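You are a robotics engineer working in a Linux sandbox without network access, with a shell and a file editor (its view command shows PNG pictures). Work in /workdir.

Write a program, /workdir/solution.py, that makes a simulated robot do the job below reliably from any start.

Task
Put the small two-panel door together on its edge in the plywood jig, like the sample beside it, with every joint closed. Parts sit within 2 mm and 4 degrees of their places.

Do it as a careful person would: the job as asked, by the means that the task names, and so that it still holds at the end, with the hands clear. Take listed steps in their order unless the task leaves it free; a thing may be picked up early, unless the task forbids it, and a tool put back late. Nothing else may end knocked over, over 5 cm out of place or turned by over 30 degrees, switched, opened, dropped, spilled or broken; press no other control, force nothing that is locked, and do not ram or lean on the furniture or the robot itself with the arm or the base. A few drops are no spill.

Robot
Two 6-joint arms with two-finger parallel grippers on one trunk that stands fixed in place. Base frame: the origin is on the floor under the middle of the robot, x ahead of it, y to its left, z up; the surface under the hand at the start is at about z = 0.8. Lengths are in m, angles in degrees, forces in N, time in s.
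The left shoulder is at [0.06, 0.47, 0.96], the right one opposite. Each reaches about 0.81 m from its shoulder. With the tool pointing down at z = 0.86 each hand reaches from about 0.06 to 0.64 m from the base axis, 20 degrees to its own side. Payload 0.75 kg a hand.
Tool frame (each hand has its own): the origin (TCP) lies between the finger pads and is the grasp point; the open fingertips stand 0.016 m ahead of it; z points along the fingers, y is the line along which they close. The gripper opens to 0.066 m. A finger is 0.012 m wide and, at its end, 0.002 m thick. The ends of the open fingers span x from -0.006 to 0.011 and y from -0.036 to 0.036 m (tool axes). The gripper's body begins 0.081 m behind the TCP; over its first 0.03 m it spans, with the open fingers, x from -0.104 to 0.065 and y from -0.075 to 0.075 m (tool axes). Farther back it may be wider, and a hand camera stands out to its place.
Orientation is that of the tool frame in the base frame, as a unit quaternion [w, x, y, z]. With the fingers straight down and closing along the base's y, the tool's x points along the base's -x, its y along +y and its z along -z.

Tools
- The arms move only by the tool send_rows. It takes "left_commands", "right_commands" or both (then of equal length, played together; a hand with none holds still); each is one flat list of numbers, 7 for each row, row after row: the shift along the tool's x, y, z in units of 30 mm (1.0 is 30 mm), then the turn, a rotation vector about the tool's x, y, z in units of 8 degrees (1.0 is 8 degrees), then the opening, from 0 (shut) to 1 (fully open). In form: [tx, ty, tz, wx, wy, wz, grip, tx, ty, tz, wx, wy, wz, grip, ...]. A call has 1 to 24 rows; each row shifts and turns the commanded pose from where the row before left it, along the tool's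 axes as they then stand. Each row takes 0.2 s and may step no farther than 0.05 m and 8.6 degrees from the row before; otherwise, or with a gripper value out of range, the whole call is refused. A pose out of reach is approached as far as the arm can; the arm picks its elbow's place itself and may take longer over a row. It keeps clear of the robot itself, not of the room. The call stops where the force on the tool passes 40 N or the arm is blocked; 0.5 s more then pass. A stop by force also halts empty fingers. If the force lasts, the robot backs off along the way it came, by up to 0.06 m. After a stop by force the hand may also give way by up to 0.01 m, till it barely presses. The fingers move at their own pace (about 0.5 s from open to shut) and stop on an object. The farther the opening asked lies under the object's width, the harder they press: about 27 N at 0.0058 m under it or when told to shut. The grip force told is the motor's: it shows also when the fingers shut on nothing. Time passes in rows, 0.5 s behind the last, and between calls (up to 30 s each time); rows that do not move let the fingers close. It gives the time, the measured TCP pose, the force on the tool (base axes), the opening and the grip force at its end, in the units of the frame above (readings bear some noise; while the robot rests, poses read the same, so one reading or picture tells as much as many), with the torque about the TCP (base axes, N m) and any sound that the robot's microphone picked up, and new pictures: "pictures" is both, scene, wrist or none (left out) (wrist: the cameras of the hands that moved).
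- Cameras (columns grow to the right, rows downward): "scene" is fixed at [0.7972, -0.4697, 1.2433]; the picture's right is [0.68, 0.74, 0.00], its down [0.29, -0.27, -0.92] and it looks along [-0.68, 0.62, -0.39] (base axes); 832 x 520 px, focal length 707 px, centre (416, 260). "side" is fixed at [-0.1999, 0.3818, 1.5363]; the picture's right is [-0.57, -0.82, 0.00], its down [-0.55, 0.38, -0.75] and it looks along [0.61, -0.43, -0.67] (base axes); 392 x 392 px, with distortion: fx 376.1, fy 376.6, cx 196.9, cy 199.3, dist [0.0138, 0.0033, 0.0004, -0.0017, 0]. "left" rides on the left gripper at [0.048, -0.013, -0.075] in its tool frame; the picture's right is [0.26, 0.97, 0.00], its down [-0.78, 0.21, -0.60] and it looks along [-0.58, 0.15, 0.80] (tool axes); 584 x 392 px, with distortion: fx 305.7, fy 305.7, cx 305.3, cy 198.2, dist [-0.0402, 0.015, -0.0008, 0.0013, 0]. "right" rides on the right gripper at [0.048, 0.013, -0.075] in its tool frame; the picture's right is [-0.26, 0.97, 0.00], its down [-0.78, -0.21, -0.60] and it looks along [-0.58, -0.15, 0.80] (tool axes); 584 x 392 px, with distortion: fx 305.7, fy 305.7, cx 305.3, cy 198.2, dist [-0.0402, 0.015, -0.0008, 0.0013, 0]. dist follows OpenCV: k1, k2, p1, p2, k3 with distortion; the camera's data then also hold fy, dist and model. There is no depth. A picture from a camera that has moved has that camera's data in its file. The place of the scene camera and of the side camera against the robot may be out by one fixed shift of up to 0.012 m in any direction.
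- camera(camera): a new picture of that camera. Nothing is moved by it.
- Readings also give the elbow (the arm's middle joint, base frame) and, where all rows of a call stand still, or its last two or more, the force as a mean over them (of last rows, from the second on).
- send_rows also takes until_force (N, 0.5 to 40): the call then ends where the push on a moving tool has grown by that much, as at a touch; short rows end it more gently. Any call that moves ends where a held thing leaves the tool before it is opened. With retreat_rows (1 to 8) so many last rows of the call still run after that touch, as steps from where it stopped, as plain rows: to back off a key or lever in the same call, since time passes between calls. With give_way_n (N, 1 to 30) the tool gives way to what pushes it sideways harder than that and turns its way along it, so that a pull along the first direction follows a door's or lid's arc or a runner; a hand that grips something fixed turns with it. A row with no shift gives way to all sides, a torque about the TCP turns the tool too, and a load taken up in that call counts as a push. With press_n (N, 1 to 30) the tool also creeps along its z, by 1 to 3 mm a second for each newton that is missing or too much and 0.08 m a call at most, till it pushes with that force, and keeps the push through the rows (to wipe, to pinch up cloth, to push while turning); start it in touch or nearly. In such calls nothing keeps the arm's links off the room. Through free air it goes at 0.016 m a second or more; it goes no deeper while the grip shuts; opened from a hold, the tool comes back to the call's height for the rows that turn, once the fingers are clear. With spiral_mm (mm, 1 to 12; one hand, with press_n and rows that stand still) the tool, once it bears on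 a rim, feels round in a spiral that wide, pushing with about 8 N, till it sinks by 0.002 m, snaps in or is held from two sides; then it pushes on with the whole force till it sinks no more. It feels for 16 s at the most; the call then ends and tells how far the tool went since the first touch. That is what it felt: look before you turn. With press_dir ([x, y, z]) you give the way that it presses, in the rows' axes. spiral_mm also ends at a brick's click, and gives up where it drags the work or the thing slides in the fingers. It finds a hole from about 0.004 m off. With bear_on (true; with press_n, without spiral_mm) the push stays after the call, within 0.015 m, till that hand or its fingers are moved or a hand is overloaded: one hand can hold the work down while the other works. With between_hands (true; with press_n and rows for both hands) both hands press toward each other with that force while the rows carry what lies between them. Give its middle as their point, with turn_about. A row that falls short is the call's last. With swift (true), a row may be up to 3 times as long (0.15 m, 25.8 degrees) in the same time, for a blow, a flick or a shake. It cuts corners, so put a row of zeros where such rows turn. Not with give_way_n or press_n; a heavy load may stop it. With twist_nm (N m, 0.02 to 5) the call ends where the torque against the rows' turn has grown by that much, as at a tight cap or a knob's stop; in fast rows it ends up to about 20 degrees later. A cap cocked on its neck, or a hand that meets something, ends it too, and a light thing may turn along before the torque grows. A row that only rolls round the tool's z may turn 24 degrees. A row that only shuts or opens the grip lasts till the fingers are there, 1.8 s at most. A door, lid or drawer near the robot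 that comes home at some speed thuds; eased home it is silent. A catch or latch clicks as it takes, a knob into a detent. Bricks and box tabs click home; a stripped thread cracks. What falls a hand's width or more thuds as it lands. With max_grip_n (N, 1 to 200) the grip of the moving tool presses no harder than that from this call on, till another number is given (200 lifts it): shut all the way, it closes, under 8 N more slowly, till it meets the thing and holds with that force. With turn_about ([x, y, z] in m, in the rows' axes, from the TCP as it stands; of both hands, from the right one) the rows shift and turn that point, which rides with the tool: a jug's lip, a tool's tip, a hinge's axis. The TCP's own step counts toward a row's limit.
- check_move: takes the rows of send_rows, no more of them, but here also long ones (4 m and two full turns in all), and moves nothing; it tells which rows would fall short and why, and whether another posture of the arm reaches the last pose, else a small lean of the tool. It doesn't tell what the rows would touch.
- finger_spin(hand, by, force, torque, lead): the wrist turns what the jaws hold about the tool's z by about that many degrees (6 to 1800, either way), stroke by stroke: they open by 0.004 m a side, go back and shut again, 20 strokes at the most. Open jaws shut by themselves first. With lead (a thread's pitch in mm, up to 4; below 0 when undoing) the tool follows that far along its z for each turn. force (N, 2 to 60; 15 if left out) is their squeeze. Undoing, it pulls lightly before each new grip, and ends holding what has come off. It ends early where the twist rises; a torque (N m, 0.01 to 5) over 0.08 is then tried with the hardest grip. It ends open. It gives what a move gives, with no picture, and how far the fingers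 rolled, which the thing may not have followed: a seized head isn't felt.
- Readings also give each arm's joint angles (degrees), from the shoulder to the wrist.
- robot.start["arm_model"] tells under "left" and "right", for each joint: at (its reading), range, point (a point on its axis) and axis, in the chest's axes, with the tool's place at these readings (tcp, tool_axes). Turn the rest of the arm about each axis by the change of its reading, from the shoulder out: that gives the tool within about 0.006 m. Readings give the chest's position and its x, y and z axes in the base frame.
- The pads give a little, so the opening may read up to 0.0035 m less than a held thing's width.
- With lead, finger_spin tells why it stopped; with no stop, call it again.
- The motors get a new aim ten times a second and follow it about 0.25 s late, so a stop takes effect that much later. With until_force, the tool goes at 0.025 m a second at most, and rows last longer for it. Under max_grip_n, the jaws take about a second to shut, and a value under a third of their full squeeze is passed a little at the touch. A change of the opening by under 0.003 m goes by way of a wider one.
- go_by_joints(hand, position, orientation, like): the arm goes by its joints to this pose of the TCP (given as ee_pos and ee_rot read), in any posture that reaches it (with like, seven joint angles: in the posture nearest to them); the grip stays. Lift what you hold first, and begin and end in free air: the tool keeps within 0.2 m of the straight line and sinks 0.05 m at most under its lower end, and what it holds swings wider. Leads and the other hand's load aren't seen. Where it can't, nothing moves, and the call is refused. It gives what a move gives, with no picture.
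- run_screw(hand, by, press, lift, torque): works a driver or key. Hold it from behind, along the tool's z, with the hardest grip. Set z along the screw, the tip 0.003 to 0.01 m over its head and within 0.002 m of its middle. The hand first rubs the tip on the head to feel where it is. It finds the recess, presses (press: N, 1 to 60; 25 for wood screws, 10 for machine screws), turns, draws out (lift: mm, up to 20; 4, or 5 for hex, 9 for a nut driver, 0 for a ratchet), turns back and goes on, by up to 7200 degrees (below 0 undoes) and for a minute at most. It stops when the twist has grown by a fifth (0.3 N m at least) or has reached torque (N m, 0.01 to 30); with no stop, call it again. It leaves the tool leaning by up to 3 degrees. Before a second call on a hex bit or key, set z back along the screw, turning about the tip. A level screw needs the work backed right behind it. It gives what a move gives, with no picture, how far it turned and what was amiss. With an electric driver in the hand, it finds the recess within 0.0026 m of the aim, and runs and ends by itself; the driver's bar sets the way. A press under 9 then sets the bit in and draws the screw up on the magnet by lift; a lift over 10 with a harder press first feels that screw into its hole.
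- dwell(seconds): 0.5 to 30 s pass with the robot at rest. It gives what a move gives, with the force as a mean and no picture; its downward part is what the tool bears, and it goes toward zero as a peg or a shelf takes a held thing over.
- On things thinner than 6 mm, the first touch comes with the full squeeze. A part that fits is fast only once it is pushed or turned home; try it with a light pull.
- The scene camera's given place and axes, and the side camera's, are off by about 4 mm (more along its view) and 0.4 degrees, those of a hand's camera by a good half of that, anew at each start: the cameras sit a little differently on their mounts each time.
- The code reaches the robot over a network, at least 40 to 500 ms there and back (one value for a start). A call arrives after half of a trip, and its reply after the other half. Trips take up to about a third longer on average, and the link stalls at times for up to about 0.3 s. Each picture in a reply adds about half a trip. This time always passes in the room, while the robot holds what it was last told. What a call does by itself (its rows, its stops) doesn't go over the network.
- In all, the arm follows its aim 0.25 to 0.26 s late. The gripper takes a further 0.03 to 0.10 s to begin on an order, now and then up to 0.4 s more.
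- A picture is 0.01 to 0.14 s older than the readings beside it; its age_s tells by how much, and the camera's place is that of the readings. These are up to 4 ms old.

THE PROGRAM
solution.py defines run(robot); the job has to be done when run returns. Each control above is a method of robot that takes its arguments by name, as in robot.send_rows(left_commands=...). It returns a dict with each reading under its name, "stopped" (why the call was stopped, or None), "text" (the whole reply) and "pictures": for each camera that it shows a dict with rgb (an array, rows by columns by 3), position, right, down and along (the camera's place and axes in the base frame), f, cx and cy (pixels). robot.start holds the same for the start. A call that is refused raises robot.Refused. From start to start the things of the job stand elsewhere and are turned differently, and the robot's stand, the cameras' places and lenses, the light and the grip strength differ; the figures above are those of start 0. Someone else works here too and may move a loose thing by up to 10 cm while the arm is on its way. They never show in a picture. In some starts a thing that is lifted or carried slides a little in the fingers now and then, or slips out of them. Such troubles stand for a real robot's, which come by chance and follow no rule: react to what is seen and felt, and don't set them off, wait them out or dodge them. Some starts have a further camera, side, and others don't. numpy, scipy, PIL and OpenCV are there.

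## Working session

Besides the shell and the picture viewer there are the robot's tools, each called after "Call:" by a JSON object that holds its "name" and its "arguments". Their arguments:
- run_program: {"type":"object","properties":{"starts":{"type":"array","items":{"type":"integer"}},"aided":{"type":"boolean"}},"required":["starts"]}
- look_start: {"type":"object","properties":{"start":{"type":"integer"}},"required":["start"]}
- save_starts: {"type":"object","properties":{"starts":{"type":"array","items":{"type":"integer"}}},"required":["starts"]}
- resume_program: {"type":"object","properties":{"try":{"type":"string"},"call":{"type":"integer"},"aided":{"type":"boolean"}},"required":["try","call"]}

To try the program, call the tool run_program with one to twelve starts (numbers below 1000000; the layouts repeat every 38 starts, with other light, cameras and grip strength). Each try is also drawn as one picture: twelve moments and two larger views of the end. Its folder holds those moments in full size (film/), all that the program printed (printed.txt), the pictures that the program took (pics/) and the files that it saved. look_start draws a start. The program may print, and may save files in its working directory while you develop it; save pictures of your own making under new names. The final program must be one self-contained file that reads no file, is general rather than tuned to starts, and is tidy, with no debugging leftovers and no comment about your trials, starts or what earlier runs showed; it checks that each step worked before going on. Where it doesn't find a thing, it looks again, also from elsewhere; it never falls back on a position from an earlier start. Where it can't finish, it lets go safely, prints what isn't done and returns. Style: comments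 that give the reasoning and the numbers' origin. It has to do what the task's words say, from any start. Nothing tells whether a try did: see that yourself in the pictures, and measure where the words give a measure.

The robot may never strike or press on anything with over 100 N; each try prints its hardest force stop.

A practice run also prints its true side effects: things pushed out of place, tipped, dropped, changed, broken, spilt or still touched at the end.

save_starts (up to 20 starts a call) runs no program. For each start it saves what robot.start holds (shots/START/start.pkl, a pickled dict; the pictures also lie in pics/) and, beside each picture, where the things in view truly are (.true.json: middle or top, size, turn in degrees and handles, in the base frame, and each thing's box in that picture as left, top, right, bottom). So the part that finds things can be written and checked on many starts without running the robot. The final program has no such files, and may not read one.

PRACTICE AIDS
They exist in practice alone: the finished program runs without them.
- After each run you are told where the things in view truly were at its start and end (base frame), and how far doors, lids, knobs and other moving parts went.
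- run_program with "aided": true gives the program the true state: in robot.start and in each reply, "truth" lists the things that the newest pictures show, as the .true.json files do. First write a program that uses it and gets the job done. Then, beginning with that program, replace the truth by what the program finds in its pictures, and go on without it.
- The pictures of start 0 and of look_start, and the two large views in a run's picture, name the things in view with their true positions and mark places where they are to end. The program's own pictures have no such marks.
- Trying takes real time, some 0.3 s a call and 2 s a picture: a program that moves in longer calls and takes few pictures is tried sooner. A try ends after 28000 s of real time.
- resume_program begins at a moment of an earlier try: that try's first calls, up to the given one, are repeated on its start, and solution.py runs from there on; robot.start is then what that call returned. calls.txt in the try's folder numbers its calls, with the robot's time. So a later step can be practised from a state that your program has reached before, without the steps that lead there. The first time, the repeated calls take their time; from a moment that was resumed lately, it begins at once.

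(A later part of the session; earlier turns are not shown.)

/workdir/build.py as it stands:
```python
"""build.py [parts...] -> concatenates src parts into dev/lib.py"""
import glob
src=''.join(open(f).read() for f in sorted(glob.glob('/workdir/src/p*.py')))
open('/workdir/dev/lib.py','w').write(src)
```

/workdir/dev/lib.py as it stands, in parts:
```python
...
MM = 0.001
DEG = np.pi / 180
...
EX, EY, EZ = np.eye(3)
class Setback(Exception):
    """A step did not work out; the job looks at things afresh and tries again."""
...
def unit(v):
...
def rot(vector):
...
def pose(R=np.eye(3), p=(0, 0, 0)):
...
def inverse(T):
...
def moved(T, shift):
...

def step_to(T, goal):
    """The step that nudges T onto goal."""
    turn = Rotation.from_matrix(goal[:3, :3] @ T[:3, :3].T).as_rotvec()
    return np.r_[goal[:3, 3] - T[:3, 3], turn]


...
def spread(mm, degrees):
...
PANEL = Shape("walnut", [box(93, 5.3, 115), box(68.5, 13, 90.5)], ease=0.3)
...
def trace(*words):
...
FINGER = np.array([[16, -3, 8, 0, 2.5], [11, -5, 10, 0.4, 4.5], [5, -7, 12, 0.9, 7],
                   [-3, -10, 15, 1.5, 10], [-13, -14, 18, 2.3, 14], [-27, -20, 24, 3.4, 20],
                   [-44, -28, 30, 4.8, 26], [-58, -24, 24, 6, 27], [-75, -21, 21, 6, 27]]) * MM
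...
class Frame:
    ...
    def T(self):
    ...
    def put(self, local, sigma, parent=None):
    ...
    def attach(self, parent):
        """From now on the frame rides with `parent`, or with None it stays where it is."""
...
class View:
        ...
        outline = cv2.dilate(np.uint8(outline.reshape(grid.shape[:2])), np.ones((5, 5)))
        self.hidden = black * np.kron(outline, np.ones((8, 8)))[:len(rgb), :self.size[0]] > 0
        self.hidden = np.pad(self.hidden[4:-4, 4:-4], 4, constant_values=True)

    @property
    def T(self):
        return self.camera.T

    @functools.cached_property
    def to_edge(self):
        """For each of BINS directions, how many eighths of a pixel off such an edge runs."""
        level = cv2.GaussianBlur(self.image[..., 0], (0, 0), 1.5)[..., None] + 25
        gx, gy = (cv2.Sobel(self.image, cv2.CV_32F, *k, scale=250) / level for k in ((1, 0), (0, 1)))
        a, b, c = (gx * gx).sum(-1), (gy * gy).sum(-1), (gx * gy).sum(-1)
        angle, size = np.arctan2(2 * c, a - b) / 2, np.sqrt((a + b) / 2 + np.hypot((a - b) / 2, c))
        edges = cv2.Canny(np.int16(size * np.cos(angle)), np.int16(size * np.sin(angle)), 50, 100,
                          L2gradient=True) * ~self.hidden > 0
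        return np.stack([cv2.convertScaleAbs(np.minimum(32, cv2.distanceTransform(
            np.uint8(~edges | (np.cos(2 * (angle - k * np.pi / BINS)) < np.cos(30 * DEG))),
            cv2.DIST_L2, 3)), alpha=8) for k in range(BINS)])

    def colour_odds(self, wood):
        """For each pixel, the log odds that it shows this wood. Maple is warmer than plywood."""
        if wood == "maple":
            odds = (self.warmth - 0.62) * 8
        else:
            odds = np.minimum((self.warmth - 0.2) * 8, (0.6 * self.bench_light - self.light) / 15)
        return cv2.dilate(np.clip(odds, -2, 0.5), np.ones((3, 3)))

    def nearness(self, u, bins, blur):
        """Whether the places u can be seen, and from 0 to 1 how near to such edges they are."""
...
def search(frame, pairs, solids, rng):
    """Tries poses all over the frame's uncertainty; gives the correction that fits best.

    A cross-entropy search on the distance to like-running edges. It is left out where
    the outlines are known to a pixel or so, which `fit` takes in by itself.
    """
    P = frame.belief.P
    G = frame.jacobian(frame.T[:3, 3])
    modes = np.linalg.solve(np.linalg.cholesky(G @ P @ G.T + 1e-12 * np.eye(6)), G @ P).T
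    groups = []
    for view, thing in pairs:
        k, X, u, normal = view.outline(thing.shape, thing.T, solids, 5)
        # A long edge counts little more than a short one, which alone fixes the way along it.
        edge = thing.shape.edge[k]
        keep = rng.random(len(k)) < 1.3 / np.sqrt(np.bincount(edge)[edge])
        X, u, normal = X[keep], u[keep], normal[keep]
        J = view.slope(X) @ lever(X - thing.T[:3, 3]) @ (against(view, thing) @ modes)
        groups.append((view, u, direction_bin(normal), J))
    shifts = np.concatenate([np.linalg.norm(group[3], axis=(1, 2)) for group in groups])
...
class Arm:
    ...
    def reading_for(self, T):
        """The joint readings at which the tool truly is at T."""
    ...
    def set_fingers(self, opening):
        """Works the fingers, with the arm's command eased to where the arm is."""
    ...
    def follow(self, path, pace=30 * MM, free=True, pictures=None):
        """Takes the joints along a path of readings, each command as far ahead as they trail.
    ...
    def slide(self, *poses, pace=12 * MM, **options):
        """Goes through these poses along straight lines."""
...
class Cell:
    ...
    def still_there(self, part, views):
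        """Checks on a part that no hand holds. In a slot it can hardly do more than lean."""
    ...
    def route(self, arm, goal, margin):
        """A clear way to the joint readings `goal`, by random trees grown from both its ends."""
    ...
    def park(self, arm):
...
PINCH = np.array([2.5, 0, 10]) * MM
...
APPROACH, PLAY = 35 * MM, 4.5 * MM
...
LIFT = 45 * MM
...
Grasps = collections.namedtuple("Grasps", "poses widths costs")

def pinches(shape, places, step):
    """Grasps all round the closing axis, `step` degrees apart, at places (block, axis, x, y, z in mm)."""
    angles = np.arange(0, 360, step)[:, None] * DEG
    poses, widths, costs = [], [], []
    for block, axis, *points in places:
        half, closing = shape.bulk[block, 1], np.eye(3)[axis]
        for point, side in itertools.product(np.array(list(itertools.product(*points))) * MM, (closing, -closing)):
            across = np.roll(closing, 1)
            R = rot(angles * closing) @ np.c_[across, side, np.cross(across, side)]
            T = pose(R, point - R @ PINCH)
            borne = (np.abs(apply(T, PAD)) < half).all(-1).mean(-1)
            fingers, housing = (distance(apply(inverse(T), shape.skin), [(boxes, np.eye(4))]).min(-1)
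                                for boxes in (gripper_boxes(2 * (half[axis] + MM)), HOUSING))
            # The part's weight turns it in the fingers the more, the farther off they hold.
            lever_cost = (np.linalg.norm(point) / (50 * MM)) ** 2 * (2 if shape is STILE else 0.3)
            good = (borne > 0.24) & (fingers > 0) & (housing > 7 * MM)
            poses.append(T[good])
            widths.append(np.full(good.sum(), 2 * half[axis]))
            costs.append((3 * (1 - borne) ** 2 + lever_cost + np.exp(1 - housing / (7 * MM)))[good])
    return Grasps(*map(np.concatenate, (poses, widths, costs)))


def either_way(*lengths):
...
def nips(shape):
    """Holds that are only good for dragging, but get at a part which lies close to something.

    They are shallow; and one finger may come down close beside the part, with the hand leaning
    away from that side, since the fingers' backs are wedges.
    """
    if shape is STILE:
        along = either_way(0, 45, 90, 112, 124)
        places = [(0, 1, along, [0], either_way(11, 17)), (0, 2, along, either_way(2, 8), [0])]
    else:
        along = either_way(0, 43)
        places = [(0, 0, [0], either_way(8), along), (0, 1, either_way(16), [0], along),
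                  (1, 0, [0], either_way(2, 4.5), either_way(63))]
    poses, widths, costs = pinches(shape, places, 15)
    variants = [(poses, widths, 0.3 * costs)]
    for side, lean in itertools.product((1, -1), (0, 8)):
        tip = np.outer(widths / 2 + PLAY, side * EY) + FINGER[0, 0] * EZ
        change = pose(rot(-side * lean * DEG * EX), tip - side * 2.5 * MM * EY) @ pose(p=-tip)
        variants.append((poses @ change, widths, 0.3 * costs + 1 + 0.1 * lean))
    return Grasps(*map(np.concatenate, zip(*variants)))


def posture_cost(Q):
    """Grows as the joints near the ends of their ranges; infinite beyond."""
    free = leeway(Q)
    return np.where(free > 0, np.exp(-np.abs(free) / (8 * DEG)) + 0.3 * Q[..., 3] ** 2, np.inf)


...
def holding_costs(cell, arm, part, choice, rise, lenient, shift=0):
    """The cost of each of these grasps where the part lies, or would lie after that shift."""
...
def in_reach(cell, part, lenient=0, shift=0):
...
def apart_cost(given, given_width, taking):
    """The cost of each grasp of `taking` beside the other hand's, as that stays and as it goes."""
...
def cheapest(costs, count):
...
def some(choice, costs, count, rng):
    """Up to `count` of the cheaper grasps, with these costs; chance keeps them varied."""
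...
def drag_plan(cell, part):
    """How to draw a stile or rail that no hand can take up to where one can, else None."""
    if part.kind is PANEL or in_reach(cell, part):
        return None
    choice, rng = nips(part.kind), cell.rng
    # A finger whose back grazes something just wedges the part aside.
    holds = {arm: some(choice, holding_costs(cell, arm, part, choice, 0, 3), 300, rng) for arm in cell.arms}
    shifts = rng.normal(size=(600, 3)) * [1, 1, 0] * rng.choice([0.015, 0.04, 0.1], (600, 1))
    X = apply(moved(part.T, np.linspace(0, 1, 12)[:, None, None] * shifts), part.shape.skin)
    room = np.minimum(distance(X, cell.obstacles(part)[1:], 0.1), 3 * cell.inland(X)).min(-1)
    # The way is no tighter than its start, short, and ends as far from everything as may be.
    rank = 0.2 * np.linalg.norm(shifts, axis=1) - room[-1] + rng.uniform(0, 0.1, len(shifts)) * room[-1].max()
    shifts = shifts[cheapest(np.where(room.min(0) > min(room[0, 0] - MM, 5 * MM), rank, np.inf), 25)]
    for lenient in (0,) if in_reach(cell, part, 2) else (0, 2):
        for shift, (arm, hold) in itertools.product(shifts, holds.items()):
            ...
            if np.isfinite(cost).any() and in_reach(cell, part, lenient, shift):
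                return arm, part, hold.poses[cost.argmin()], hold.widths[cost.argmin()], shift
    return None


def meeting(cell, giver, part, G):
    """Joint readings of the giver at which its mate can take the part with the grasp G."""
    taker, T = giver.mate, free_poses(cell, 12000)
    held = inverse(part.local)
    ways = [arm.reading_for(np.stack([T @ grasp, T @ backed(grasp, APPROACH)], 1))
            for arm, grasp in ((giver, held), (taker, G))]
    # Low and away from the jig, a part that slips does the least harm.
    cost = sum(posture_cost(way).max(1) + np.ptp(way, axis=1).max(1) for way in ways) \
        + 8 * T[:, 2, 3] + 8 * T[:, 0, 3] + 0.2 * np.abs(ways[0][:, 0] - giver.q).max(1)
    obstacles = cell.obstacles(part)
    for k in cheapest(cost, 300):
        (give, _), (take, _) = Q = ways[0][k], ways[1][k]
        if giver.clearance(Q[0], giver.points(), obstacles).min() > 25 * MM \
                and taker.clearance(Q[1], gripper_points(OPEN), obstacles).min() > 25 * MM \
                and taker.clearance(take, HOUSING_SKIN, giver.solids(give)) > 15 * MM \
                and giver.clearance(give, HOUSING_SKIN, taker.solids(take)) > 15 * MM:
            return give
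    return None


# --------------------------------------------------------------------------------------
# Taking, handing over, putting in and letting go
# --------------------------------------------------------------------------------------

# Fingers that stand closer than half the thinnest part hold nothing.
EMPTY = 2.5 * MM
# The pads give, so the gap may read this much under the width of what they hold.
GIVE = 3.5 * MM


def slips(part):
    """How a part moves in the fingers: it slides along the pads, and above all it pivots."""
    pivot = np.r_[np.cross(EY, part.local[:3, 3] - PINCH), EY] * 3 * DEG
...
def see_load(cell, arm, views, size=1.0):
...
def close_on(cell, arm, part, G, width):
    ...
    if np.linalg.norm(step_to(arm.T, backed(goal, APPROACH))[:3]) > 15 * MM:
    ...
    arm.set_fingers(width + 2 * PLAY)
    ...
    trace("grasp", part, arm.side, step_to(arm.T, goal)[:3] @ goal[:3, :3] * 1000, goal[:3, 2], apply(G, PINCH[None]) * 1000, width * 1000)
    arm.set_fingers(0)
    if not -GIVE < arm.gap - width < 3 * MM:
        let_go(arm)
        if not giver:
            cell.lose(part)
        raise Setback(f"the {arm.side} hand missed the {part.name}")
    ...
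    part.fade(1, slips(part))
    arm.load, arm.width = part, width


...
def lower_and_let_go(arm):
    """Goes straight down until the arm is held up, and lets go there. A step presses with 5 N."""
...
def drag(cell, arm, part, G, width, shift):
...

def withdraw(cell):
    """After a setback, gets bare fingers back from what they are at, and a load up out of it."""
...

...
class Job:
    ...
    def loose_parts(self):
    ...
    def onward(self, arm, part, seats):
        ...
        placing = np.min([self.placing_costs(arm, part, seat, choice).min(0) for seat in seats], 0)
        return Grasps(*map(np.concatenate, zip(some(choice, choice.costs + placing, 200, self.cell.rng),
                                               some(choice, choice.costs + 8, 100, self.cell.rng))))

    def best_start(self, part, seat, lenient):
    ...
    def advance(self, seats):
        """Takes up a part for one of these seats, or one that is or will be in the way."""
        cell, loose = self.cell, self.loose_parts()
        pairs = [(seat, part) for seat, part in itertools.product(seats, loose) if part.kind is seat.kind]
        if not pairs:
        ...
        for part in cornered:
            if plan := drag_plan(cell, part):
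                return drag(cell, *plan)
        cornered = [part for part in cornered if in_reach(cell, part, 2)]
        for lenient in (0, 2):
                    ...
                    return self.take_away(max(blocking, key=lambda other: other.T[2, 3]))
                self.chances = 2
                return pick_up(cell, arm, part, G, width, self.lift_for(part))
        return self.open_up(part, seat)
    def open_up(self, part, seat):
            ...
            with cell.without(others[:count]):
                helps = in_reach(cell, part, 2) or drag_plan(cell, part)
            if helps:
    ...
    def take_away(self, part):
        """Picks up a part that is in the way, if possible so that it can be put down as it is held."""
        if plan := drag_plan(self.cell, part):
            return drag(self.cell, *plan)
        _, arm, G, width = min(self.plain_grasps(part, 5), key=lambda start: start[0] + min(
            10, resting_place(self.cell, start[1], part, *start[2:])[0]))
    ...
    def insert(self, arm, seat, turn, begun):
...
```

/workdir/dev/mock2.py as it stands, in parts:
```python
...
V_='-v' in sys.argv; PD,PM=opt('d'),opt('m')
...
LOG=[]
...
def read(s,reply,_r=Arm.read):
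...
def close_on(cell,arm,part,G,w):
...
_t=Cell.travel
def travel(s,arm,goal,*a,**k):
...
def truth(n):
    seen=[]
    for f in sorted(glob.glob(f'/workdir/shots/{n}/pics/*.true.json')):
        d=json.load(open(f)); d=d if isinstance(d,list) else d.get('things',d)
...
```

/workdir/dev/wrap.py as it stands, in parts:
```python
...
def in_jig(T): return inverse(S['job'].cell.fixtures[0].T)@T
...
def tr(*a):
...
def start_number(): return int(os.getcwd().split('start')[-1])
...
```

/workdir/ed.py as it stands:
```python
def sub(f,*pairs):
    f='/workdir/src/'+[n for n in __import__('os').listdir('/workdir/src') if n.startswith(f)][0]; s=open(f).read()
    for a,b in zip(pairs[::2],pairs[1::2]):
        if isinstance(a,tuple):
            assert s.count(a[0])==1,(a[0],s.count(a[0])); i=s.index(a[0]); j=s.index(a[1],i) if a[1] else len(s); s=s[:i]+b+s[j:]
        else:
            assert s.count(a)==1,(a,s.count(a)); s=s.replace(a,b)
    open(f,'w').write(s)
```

```bash
cd /workdir && cat > /tmp/e.py <<'E'
import sys; sys.path.insert(0,'/workdir')
from ed import sub
sub('p8','''def posture_cost(Q):''','''@functools.cache
def slants():
    """Holds on the edge of a fallen panel, with the hand up to 30 degrees steeper than that lies.

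    The edge then needs 0.3 mm more room between the fingers for each degree.
    """
    square = pinches(PANEL, [(1, 1, either_way(0, 15), [0], either_way(39)),
                             (1, 1, either_way(28), [0], either_way(0, 20))], 22.5)
    inward = (square.poses[:, :3, 2] * unit(square.poses[:, :3, 3])).sum(1) < -0.8
    poses, widths, costs = (values[inward] for values in square)
    return joined((poses @ turn_about(PINCH, slant * DEG * EX), widths + 0.3 * MM * abs(slant), costs + abs(slant) / 10)
                  for slant in either_way(10, 20, 30))


def posture_cost(Q):''',
'''        change = pose(rot(-side * lean * DEG * EX), tip - side * 2.5 * MM * EY) @ pose(p=-tip)
''','''        change = moved(turn_about(tip, -side * lean * DEG * EX), -side * 2.5 * MM * EY)
''','''    return Grasps(*map(np.concatenate, zip(*variants)))
''','''    return joined(variants)
''','''def pinches(shape, places, step):''','''def joined(groups):
    return Grasps(*map(np.concatenate, zip(*groups)))


def pinches(shape, places, step):''','''    poses, widths, costs = [], [], []
''','''    groups = []
''','''            poses.append(T[good])
            widths.append(np.full(good.sum(), 2 * half[axis]))
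            costs.append((3 * (1 - borne) ** 2 + lever_cost + np.exp(1 - housing / (7 * MM)))[good])
    return Grasps(*map(np.concatenate, (poses, widths, costs)))
''','''            costs = 3 * (1 - borne) ** 2 + lever_cost + np.exp(1 - housing / (7 * MM))
            groups.append((T[good], np.full(good.sum(), 2 * half[axis]), costs[good]))
    return joined(groups)
''','''    """How to draw a stile or rail that no hand can take up to where one can, else None."""
    if part.kind is PANEL or in_reach(cell, part):
        return None
''','''    """How to draw a stile or rail to where a hand can take it up, else None."""
''','''                return arm, part, hold.poses[cost.argmin()], hold.widths[cost.argmin()], shift
    return None
''','''                return arm, part, hold.poses[cost.argmin()], hold.widths[cost.argmin()], shift
    return None


def seesaws(part, rng):
    """A flat panel rests on its raised field; pressed on a tongue, its far edge rises by 3 cm.

    For each tongue: how the panel turns, and poses of shut fingers on it, in the panel's axes.
    """
    tongue, field = PANEL.bulk[:, 1]
    up, tip = EY * np.sign(part.T[2, 1]), np.array([PINCH[0], 0, FINGER[0, 0]])
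    for out in (EX, -EX, EZ, -EZ) if abs(part.T[2, 1]) > np.cos(6 * DEG) else ():
        along = np.cross(up, out)
        turn = turn_about(out * field - up * field, along * np.arctan2(field[1] - tongue[1], abs((tongue - field) @ out)))
        # The fingers lean away from the panel, with their tips 4 mm within its edge.
        lean = rng.uniform(5, 55, (200, 1)) * along + rng.uniform(-40, 40, (200, 1)) * out
        R = rot(lean * DEG) @ np.c_[along, np.cross(along, up), -up] @ rot(rng.integers(2, size=(200, 1)) * np.pi * EZ)
        yield turn, pose(R, out * (tongue - 4 * MM) + up * tongue - R @ tip)


def prising_plan(cell, part):
    """How to take a fallen panel by a raised edge, if need be with the other hand raising it; else None."""
    plans = []
    for (turn, presses), arm in itertools.product([(np.eye(4), None), *seesaws(part, cell.rng)], cell.arms):
        choice = slants()._replace(poses=turn @ slants().poses)
        choice = some(choice, holding_costs(cell, arm, part, choice, LIFT, 1), 20, cell.rng)
        if presses is None:
            plans += [(cost, arm, part, G, width, None) for G, width, cost in zip(*choice)]
        elif len(choice.costs):
            presses = Grasps(presses, np.zeros(len(presses)), 0)
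            for press, _, first in zip(*some(presses, holding_costs(cell, arm.mate, part, presses, APPROACH, 1), 10, cell.rng)):
                costs = first + choice.costs + apart_cost(press, 0, choice)
                plans += [(costs[k], arm, part, inverse(turn) @ choice.poses[k], choice.widths[k], (press, turn))
                          for k in cheapest(costs, 1)]
    return min(plans, key=lambda plan: plan[0])[1:] if plans else None
''')
sub('p1','''def step_to(T, goal):''','''def turn_about(point, vector):
    return pose(rot(vector), point) @ pose(p=-point)


def step_to(T, goal):''')
sub('p9','''    arm.set_fingers(0)
    if not -GIVE < arm.gap - width < 3 * MM:
''','''    arm.set_fingers(0)
    # A panel that is taken at a slant may swing into line at once.
    thickness = min(width, 2 * PANEL.half[1]) if part.shape is PANEL else width
    if not thickness - GIVE < arm.gap < width + 3 * MM:
''','''    arm.load, arm.width = part, width
''','''    arm.load, arm.width = part, thickness
''','''def withdraw(cell):''','''def prise_up(cell, arm, part, G, width, seesaw):
    trace("plan", "prise", part, arm.side, width * 1000, seesaw is not None, (part.T @ G)[:3, 2])
    other = arm.mate
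    cell.park(arm if seesaw else other)
    if seesaw:
        (press, turn), other.opening = seesaw, 0
        above = other.reading_for(moved(part.T @ press, APPROACH * EZ))
        if not cell.still_there(part, cell.views(cell.travel(other, above, pictures="both"))):
            raise Setback("the panel is not where it was")
        # It takes 4 N to tip the panel; 24 mm too far make about 9 N.
        other.slide(moved(part.T @ press, 8 * MM * EZ))
        other.slide(moved(part.T @ press, -24 * MM * EZ), pace=4 * MM, free=False)
        trace("pressed", step_to(part.T @ press, other.T)[:3] * 1000)
        part.put(part.T @ turn, spread(1, 1))
    close_on(cell, arm, part, G, width)
    if seesaw:
        other.slide(moved(other.T, APPROACH * EZ))
        cell.park(other)
    views = cell.views(arm.slide(moved(arm.T, LIFT * EZ), pace=6 * MM, pictures="both"))
    part.local = turn_about(PINCH, np.cross(part.local[:3, 1], EY) * np.sign(part.local[1, 1])) @ part.local
    trace("prised", arm.gap * 1000)
    if not see_load(cell, arm, views, 2):
        lower_and_let_go(arm)
        raise Setback("the panel did not come up as it should")


def rescue(cell, part):
    """For a part that no hand can take as it lies: a step that helps, ready to be called, else None."""
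    act, make_plan = (prise_up, prising_plan) if part.kind is PANEL else (drag, drag_plan)
    plan = None if in_reach(cell, part) else make_plan(cell, part)
    return plan and functools.partial(act, cell, *plan)


def withdraw(cell):''')
sub('pa','''        return Grasps(*map(np.concatenate, zip(some(choice, choice.costs + placing, 200, self.cell.rng),
                                               some(choice, choice.costs + 8, 100, self.cell.rng))))
''','''        return joined([some(choice, choice.costs + placing, 200, self.cell.rng),
                       some(choice, choice.costs + 8, 100, self.cell.rng)])
''','''        cell, loose = self.cell, self.loose_parts()
''','''        cell, loose, self.chances = self.cell, self.loose_parts(), 2
''','''            if plan := drag_plan(cell, part):
                return drag(cell, *plan)
        cornered''','''            if step := rescue(cell, part):
                return step()
        cornered''','''                self.chances = 2
                return pick_up''','''                return pick_up''','''        if plan := drag_plan(cell, part):
            return drag(cell, *plan)
        others''','''        if step := rescue(cell, part):
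            return step()
        others''','''or drag_plan(cell, part)''','''or rescue(cell, part)''','''        if plan := drag_plan(self.cell, part):
            return drag(self.cell, *plan)
''','''        if step := rescue(self.cell, part):
            return step()
''')
E
python /tmp/e.py && python build.py && cat dev/mock2.py
```

```text
"""Planning test from the true layouts, no vision: python mock2.py N... [-v] [-dP drop chance per carry] [-mP move chance] [-far]"""
import os,json,glob; os.environ['OPENBLAS_NUM_THREADS']='1'
from dev import *
from stub import Stub
watchdog(3000)
def opt(k): return float(([a[2:] for a in sys.argv if a.startswith('-'+k) and a[2:3].isdigit()]+[0])[0])
V_='-v' in sys.argv; PD,PM=opt('d'),opt('m')
def fmt(w):
    if isinstance(w,Thing): return w.name+'%d'%(w.span.start//6)
    if isinstance(w,list): return '['+' '.join(fmt(x) for x in w)+']'
    return '%.2f'%w if isinstance(w,float) else str(w)
LOG=[]
def tr(*a):
    if a[0] in('plan','deliver','SETBACK','DROP'): LOG.append('   '+' '.join(map(fmt,a)))
lib.trace=tr; lib.print=lambda *a:0
Cell.views=lambda s,r,least=0:[]; Cell.track=lambda *a,**k:True; Cell.still_there=lambda *a:True; Insertion.doubt=lambda s:0.0001
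def read(s,reply,_r=Arm.read):
    _r(s,reply)
    if s.gap<1e-4: s.gap=s.w
Arm.read=read
_c=lib.close_on
def scatter(cell,part,at,sigma):
    for _ in range(3000):
        faces=CUBE[np.abs(CUBE[:,2,1])>.5] if RN.random()<.75 or part.shape is PANEL else CUBE[np.abs(CUBE[:,2,part.shape.half.argmax()])<.5]
        d=part.T[:3,part.shape.half.argmax()]; F=faces[RN.integers(len(faces))]; e=F[:,part.shape.half.argmax()]
        T=pose(rot((np.arctan2(d[1],d[0])-np.arctan2(e[1],e[0])+RN.normal(0,.4))*EZ)@F,at+RN.normal(0,sigma,3)); T[2,3]+=BENCH-apply(T,part.shape.corners)[:,2].min(); sigma*=1.003
        if distance(apply(T,part.shape.skin),cell.obstacles(part)[1:]).min()>MM and cell.inland(apply(T,part.shape.corners)).min()>0:
            part.put(T,spread(0,0)); part.snug=False; tr('DROP',part,((inverse(cell.fixtures[0].T)@T)[:3,3]*1000).round(),(inverse(cell.fixtures[0].T)@T)[:3,part.shape.half.argmax()].round(2)); return
def close_on(cell,arm,part,G,w):
    if not part.snug and part.parent is None and RN.random()<PM: scatter(cell,part,part.T[:3,3],.05); raise Setback('moved')
    arm.w=w-.0007; _c(cell,arm,part,G,w)
lib.close_on=close_on
_t=Cell.travel
def travel(s,arm,goal,*a,**k):
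    o=_t(s,arm,goal,*a,**k); p=arm.load
    if p and (p.shape is not PANEL or '-p' in sys.argv) and RN.random()<PD:
        arm.load=None; at=p.T[:3,3]; p.attach(None); scatter(s,p,at,.03); raise Setback('dropped')
    return o
Cell.travel=travel
lib.SAG*=0; lib.FRICTION*=0
def survey(cell,plan):
    for a in cell.arms: cell.park(a)
    return []
lib.survey=survey
def truth(n):
    seen=[]
    for f in sorted(glob.glob(f'/workdir/shots/{n}/pics/*.true.json')):
        d=json.load(open(f)); d=d if isinstance(d,list) else d.get('things',d)
        for t in d:
            if t['name'] in KIND and not any(t['name']==u['name'] and t['centre']==u['centre'] for u in seen): seen.append(t)
    return seen
for n in [int(a) for a in sys.argv[1:] if a[0]!='-']:
    RN=np.random.default_rng(n); LOG.clear(); r=Stub(n%38); j=Job(r); c=j.cell; ts=truth(n%38)
    x,y,_=[t for t in ts if t['name']=='sample door'][0]['centre']; J=pose(rot(90*DEG*EZ),(x-.045,y-.3,.8))
    c.fixtures=[Thing(c.belief,nm,s,J@T,spread(0,0)) for nm,s,T in STATION]; c.around.append(OTHER_WORK)
    for a in c.arms: a.guess_aim(spread(0,0)); a.doubt*=0
    for t in ts:
        if t['name']=='sample door': continue
        nm=t['name'].split()[-1]; p=Thing(c.belief,nm,{'stile':STILE_BLANK,'rail':RAIL_BLANK,'panel':PANEL}[nm],tpose(t),spread(0,0)); c.parts.append(p)
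        p.snug=nm=='panel'; p.grooves=np.array([9.,9. if t['name']=='cross rail' else -9.])
    if len(c.parts)<7: print(n,'incomplete truth'); continue
    sort_parts(c); t0=time.process_time(); j.work(); j.finish()
    print('start',n,'OK' if len(j.seated)==7 else 'FAILED','calls',r.n,'t %.0f cpu %.0f'%(r.t,time.process_time()-t0),'picks',sum('plan' in l for l in LOG),'drags',sum('drag' in l for l in LOG),'drops',sum('DROP' in l for l in LOG),'setbacks',sum('SETBACK' in l for l in LOG),flush=True)
    if V_ or len(j.seated)<7: print('\n'.join([l for l in LOG if V_ or 'deliver' not in l][-60:]))
```

```bash
cd /workdir/dev && python - <<'E'
s=open('mock2.py').read()
s=s.replace("if p and (p.shape is not PANEL or '-p' in sys.argv) and RN.random()<PD:","if p and (p.shape is PANEL and not any('DROP' in l for l in LOG) if '-P' in sys.argv else p.shape is not PANEL or '-p' in sys.argv) and RN.random()<PD:")
s=s.replace("at=p.T[:3,3]; p.attach(None)","at=p.T[:3,3]+(RN.random()*(p0-p.T[:3,3]) if p.shape is PANEL else 0); p.attach(None)").replace("    o=_t(s,arm,goal,*a,**k); p=arm.load","    p=arm.load; p0=p and p.T[:3,3]; o=_t(s,arm,goal,*a,**k)")
s=s.replace("arm.w=w-.0007;","arm.w=(.013 if part.shape is PANEL else w)-.0007;").replace("    if s.gap<1e-4: s.gap=s.w","    if s.gap<1e-4: s.gap=getattr(s,'w',0)")
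s=s.replace("d=part.T[:3,part.shape.half.argmax()];","d=part.T[:3,part.shape.half.argmax()] if part.shape is not PANEL else RN.normal(size=3);")
s=s.replace("    if V_ or len(j.seated)<7: print('\\n'.join([l for l in LOG if V_ or 'deliver' not in l][-60:]))","    if '-P' in sys.argv: k=[i for i,l in enumerate(LOG) if 'DROP' in l]; print('\\n'.join([l for l in LOG[(k+[999])[0]:] if 'deliver' not in l and 'dropped' not in l][:7]))\n    elif V_ or len(j.seated)<7: print('\\n'.join([l for l in LOG if V_ or 'deliver' not in l][-60:]))")
open('mock2.py','w').write(s)
E
(timeout 550 python mock2.py 0 1 2 3 4 5 6 7 -P -d0.6 > /tmp/m1.txt 2>&1 &  timeout 550 python mock2.py 8 9 10 11 12 13 14 15 -P -d0.6 > /tmp/m2.txt 2>&1; wait); cat /tmp/m1.txt /tmp/m2.txt
```

```text
start 0 OK calls 146 t 405 cpu 26 picks 8 drags 0 drops 0 setbacks 0

start 1 FAILED calls 100 t 276 cpu 47 picks 30 drags 0 drops 1 setbacks 13
   DROP panel37 [407. 105.   6.] [0.76 0.64 0.  ]
   plan left panel panel38 3.15 left [] []
   plan right panel panel37 inf None [] []
   plan right panel panel37 inf None [] []
   SETBACK no hand gets at the panel
   plan right panel panel37 inf None [] []
   plan right panel panel37 inf None [] []
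start 2 FAILED calls 108 t 301 cpu 45 picks 31 drags 0 drops 1 setbacks 13
   DROP panel38 [-418.   42.    6.] [-1.   -0.03  0.  ]
   plan right panel panel38 inf None [] []
   plan right panel panel38 inf None [] []
   SETBACK no hand gets at the panel
   plan right panel panel38 inf None [] []
   plan right panel panel38 inf None [] []
   SETBACK no hand gets at the panel
start 3 FAILED calls 98 t 269 cpu 49 picks 30 drags 0 drops 1 setbacks 13
   DROP panel37 [402. 108.   6.] [ 0.89 -0.46  0.  ]
   plan left panel panel38 2.17 left [] []
   plan right panel panel37 inf None [] []
   plan right panel panel37 inf None [] []
   SETBACK no hand gets at the panel
   plan right panel panel37 inf None [] []
   plan right panel panel37 inf None [] []
start 4 OK calls 160 t 456 cpu 32 picks 9 drags 1 drops 1 setbacks 1
   DROP panel37 [ 97. 101.   6.] [0.98 0.22 0.  ]
   plan prise panel37 right 19.00 True [-0.2   0.92 -0.34]
   plan left panel panel38 2.09 left [] []
   plan top stile stile39 0.17 right [] []
start 5 FAILED calls 123 t 349 cpu 55 picks 31 drags 0 drops 1 setbacks 13
   DROP panel37 [128. 109.   6.] [0.12 0.99 0.  ]
   plan left panel panel38 0.77 left [] []
   plan right panel panel37 inf None [] []
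   plan right panel panel37 inf None [] []
   SETBACK no hand gets at the panel
   plan right panel panel37 inf None [] []
   plan right panel panel37 inf None [] []
start 6 OK calls 152 t 427 cpu 23 picks 7 drags 0 drops 0 setbacks 0

start 7 FAILED calls 101 t 283 cpu 43 picks 30 drags 0 drops 1 setbacks 13
   DROP panel37 [386.  68.   6.] [ 0.99 -0.16  0.  ]
   plan left panel panel38 1.21 left [] []
   plan right panel panel37 inf None [] []
   plan right panel panel37 inf None [] []
   SETBACK no hand gets at the panel
   plan right panel panel37 inf None [] []
   plan right panel panel37 inf None [] []
start 8 OK calls 178 t 514 cpu 30 picks 9 drags 0 drops 1 setbacks 1
   DROP panel37 [ 86. 100.   6.] [0.99 0.13 0.  ]
   plan prise panel37 right 19.00 True [-0.12  0.93 -0.34]
   plan right panel panel38 3.79 left [] []
   plan top stile stile39 0.17 right [] []
start 9 OK calls 155 t 441 cpu 27 picks 8 drags 0 drops 0 setbacks 0

start 10 OK calls 165 t 477 cpu 28 picks 8 drags 0 drops 1 setbacks 1
   DROP panel37 [103. 119.   6.] [-0.53  0.85  0.  ]
   plan prise panel37 right 19.00 True [-0.16  0.93 -0.34]
   plan right panel panel38 2.28 left [] []
   plan top stile stile39 0.18 left [] []
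start 11 OK calls 181 t 514 cpu 33 picks 10 drags 1 drops 1 setbacks 1
   DROP panel37 [-154.  111.    6.] [-0.06  1.    0.  ]
   plan prise panel37 left 19.00 True [ 0.94  0.06 -0.34]
   plan left panel panel38 1.45 left [] []
   plan top stile stile39 0.51 left [] []
start 12 FAILED calls 98 t 278 cpu 48 picks 30 drags 0 drops 1 setbacks 13
   DROP panel37 [404.  55.   6.] [-0.4  -0.91  0.  ]
   plan left panel panel38 1.26 left [] []
   plan right panel panel37 inf None [] []
   plan right panel panel37 inf None [] []
   SETBACK no hand gets at the panel
   plan right panel panel37 inf None [] []
   plan right panel panel37 inf None [] []
start 13 FAILED calls 100 t 288 cpu 47 picks 30 drags 0 drops 1 setbacks 13
   DROP panel37 [397.  46.   6.] [ 0.88 -0.48  0.  ]
   plan left panel panel38 1.23 left [] []
   plan right panel panel37 inf None [] []
   plan right panel panel37 inf None [] []
   SETBACK no hand gets at the panel
   plan right panel panel37 inf None [] []
   plan right panel panel37 inf None [] []
start 14 OK calls 158 t 431 cpu 27 picks 10 drags 2 drops 0 setbacks 0

start 15 FAILED calls 124 t 345 cpu 54 picks 31 drags 0 drops 1 setbacks 13
   DROP panel37 [380.  21.   6.] [-0.77  0.64  0.  ]
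   plan left panel panel38 0.59 left [] []
   plan right panel panel37 inf None [] []
   plan right panel panel37 inf None [] []
   SETBACK no hand gets at the panel
   plan right panel panel37 inf None [] []
   plan right panel panel37 inf None [] []
```

```bash
cd /workdir && cat >> dev/wrap.py <<'E'
def drop_panel(which):
    """Lets the which-th carried panel fall somewhere along a travel."""
    rn=np.random.default_rng(start_number()); _t=Cell.travel; st=dict(seen=[],done=False,bad=0)
    def travel(s,arm,goal,margin=25*MM,pictures=None):
        p=arm.load
        if p and p.shape is PANEL and not st['done']:
            if p not in st['seen']: st['seen'].append(p)
            path=s.route(arm,goal,margin) if len(st['seen'])==which else None
            if path is not None:
                st['done']=True; path=np.array([arm.q,*path]); f=rn.uniform(.15,.95)*(len(path)-1); k=int(f)
                arm.follow([*path[1:k+1],path[k]+(f-k)*(path[k+1]-path[k])]); tr('plan DROP',in_jig(p.T)[:3,3]*1000)
                try: arm.set_fingers(30*MM)
                except Setback: pass
                arm.set_fingers(0); raise Setback('dropped on purpose')
        return _t(s,arm,goal,margin,pictures)
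    Cell.travel=travel
    _w=lib.withdraw
    def withdraw(cell):
        _w(cell); st['bad']+=st['done']
        if st['bad']>4: Job.next_step=lambda s:False
    lib.withdraw=withdraw
E
cat > solution.py <<'E'
import sys; sys.path.insert(0,'/workdir/dev')
import wrap
def run(robot):
    if wrap.start_number()>=1000: wrap.drop_panel(1+wrap.start_number()%2)
    wrap.run(robot,2400)
E
```

```text
(no output)
```

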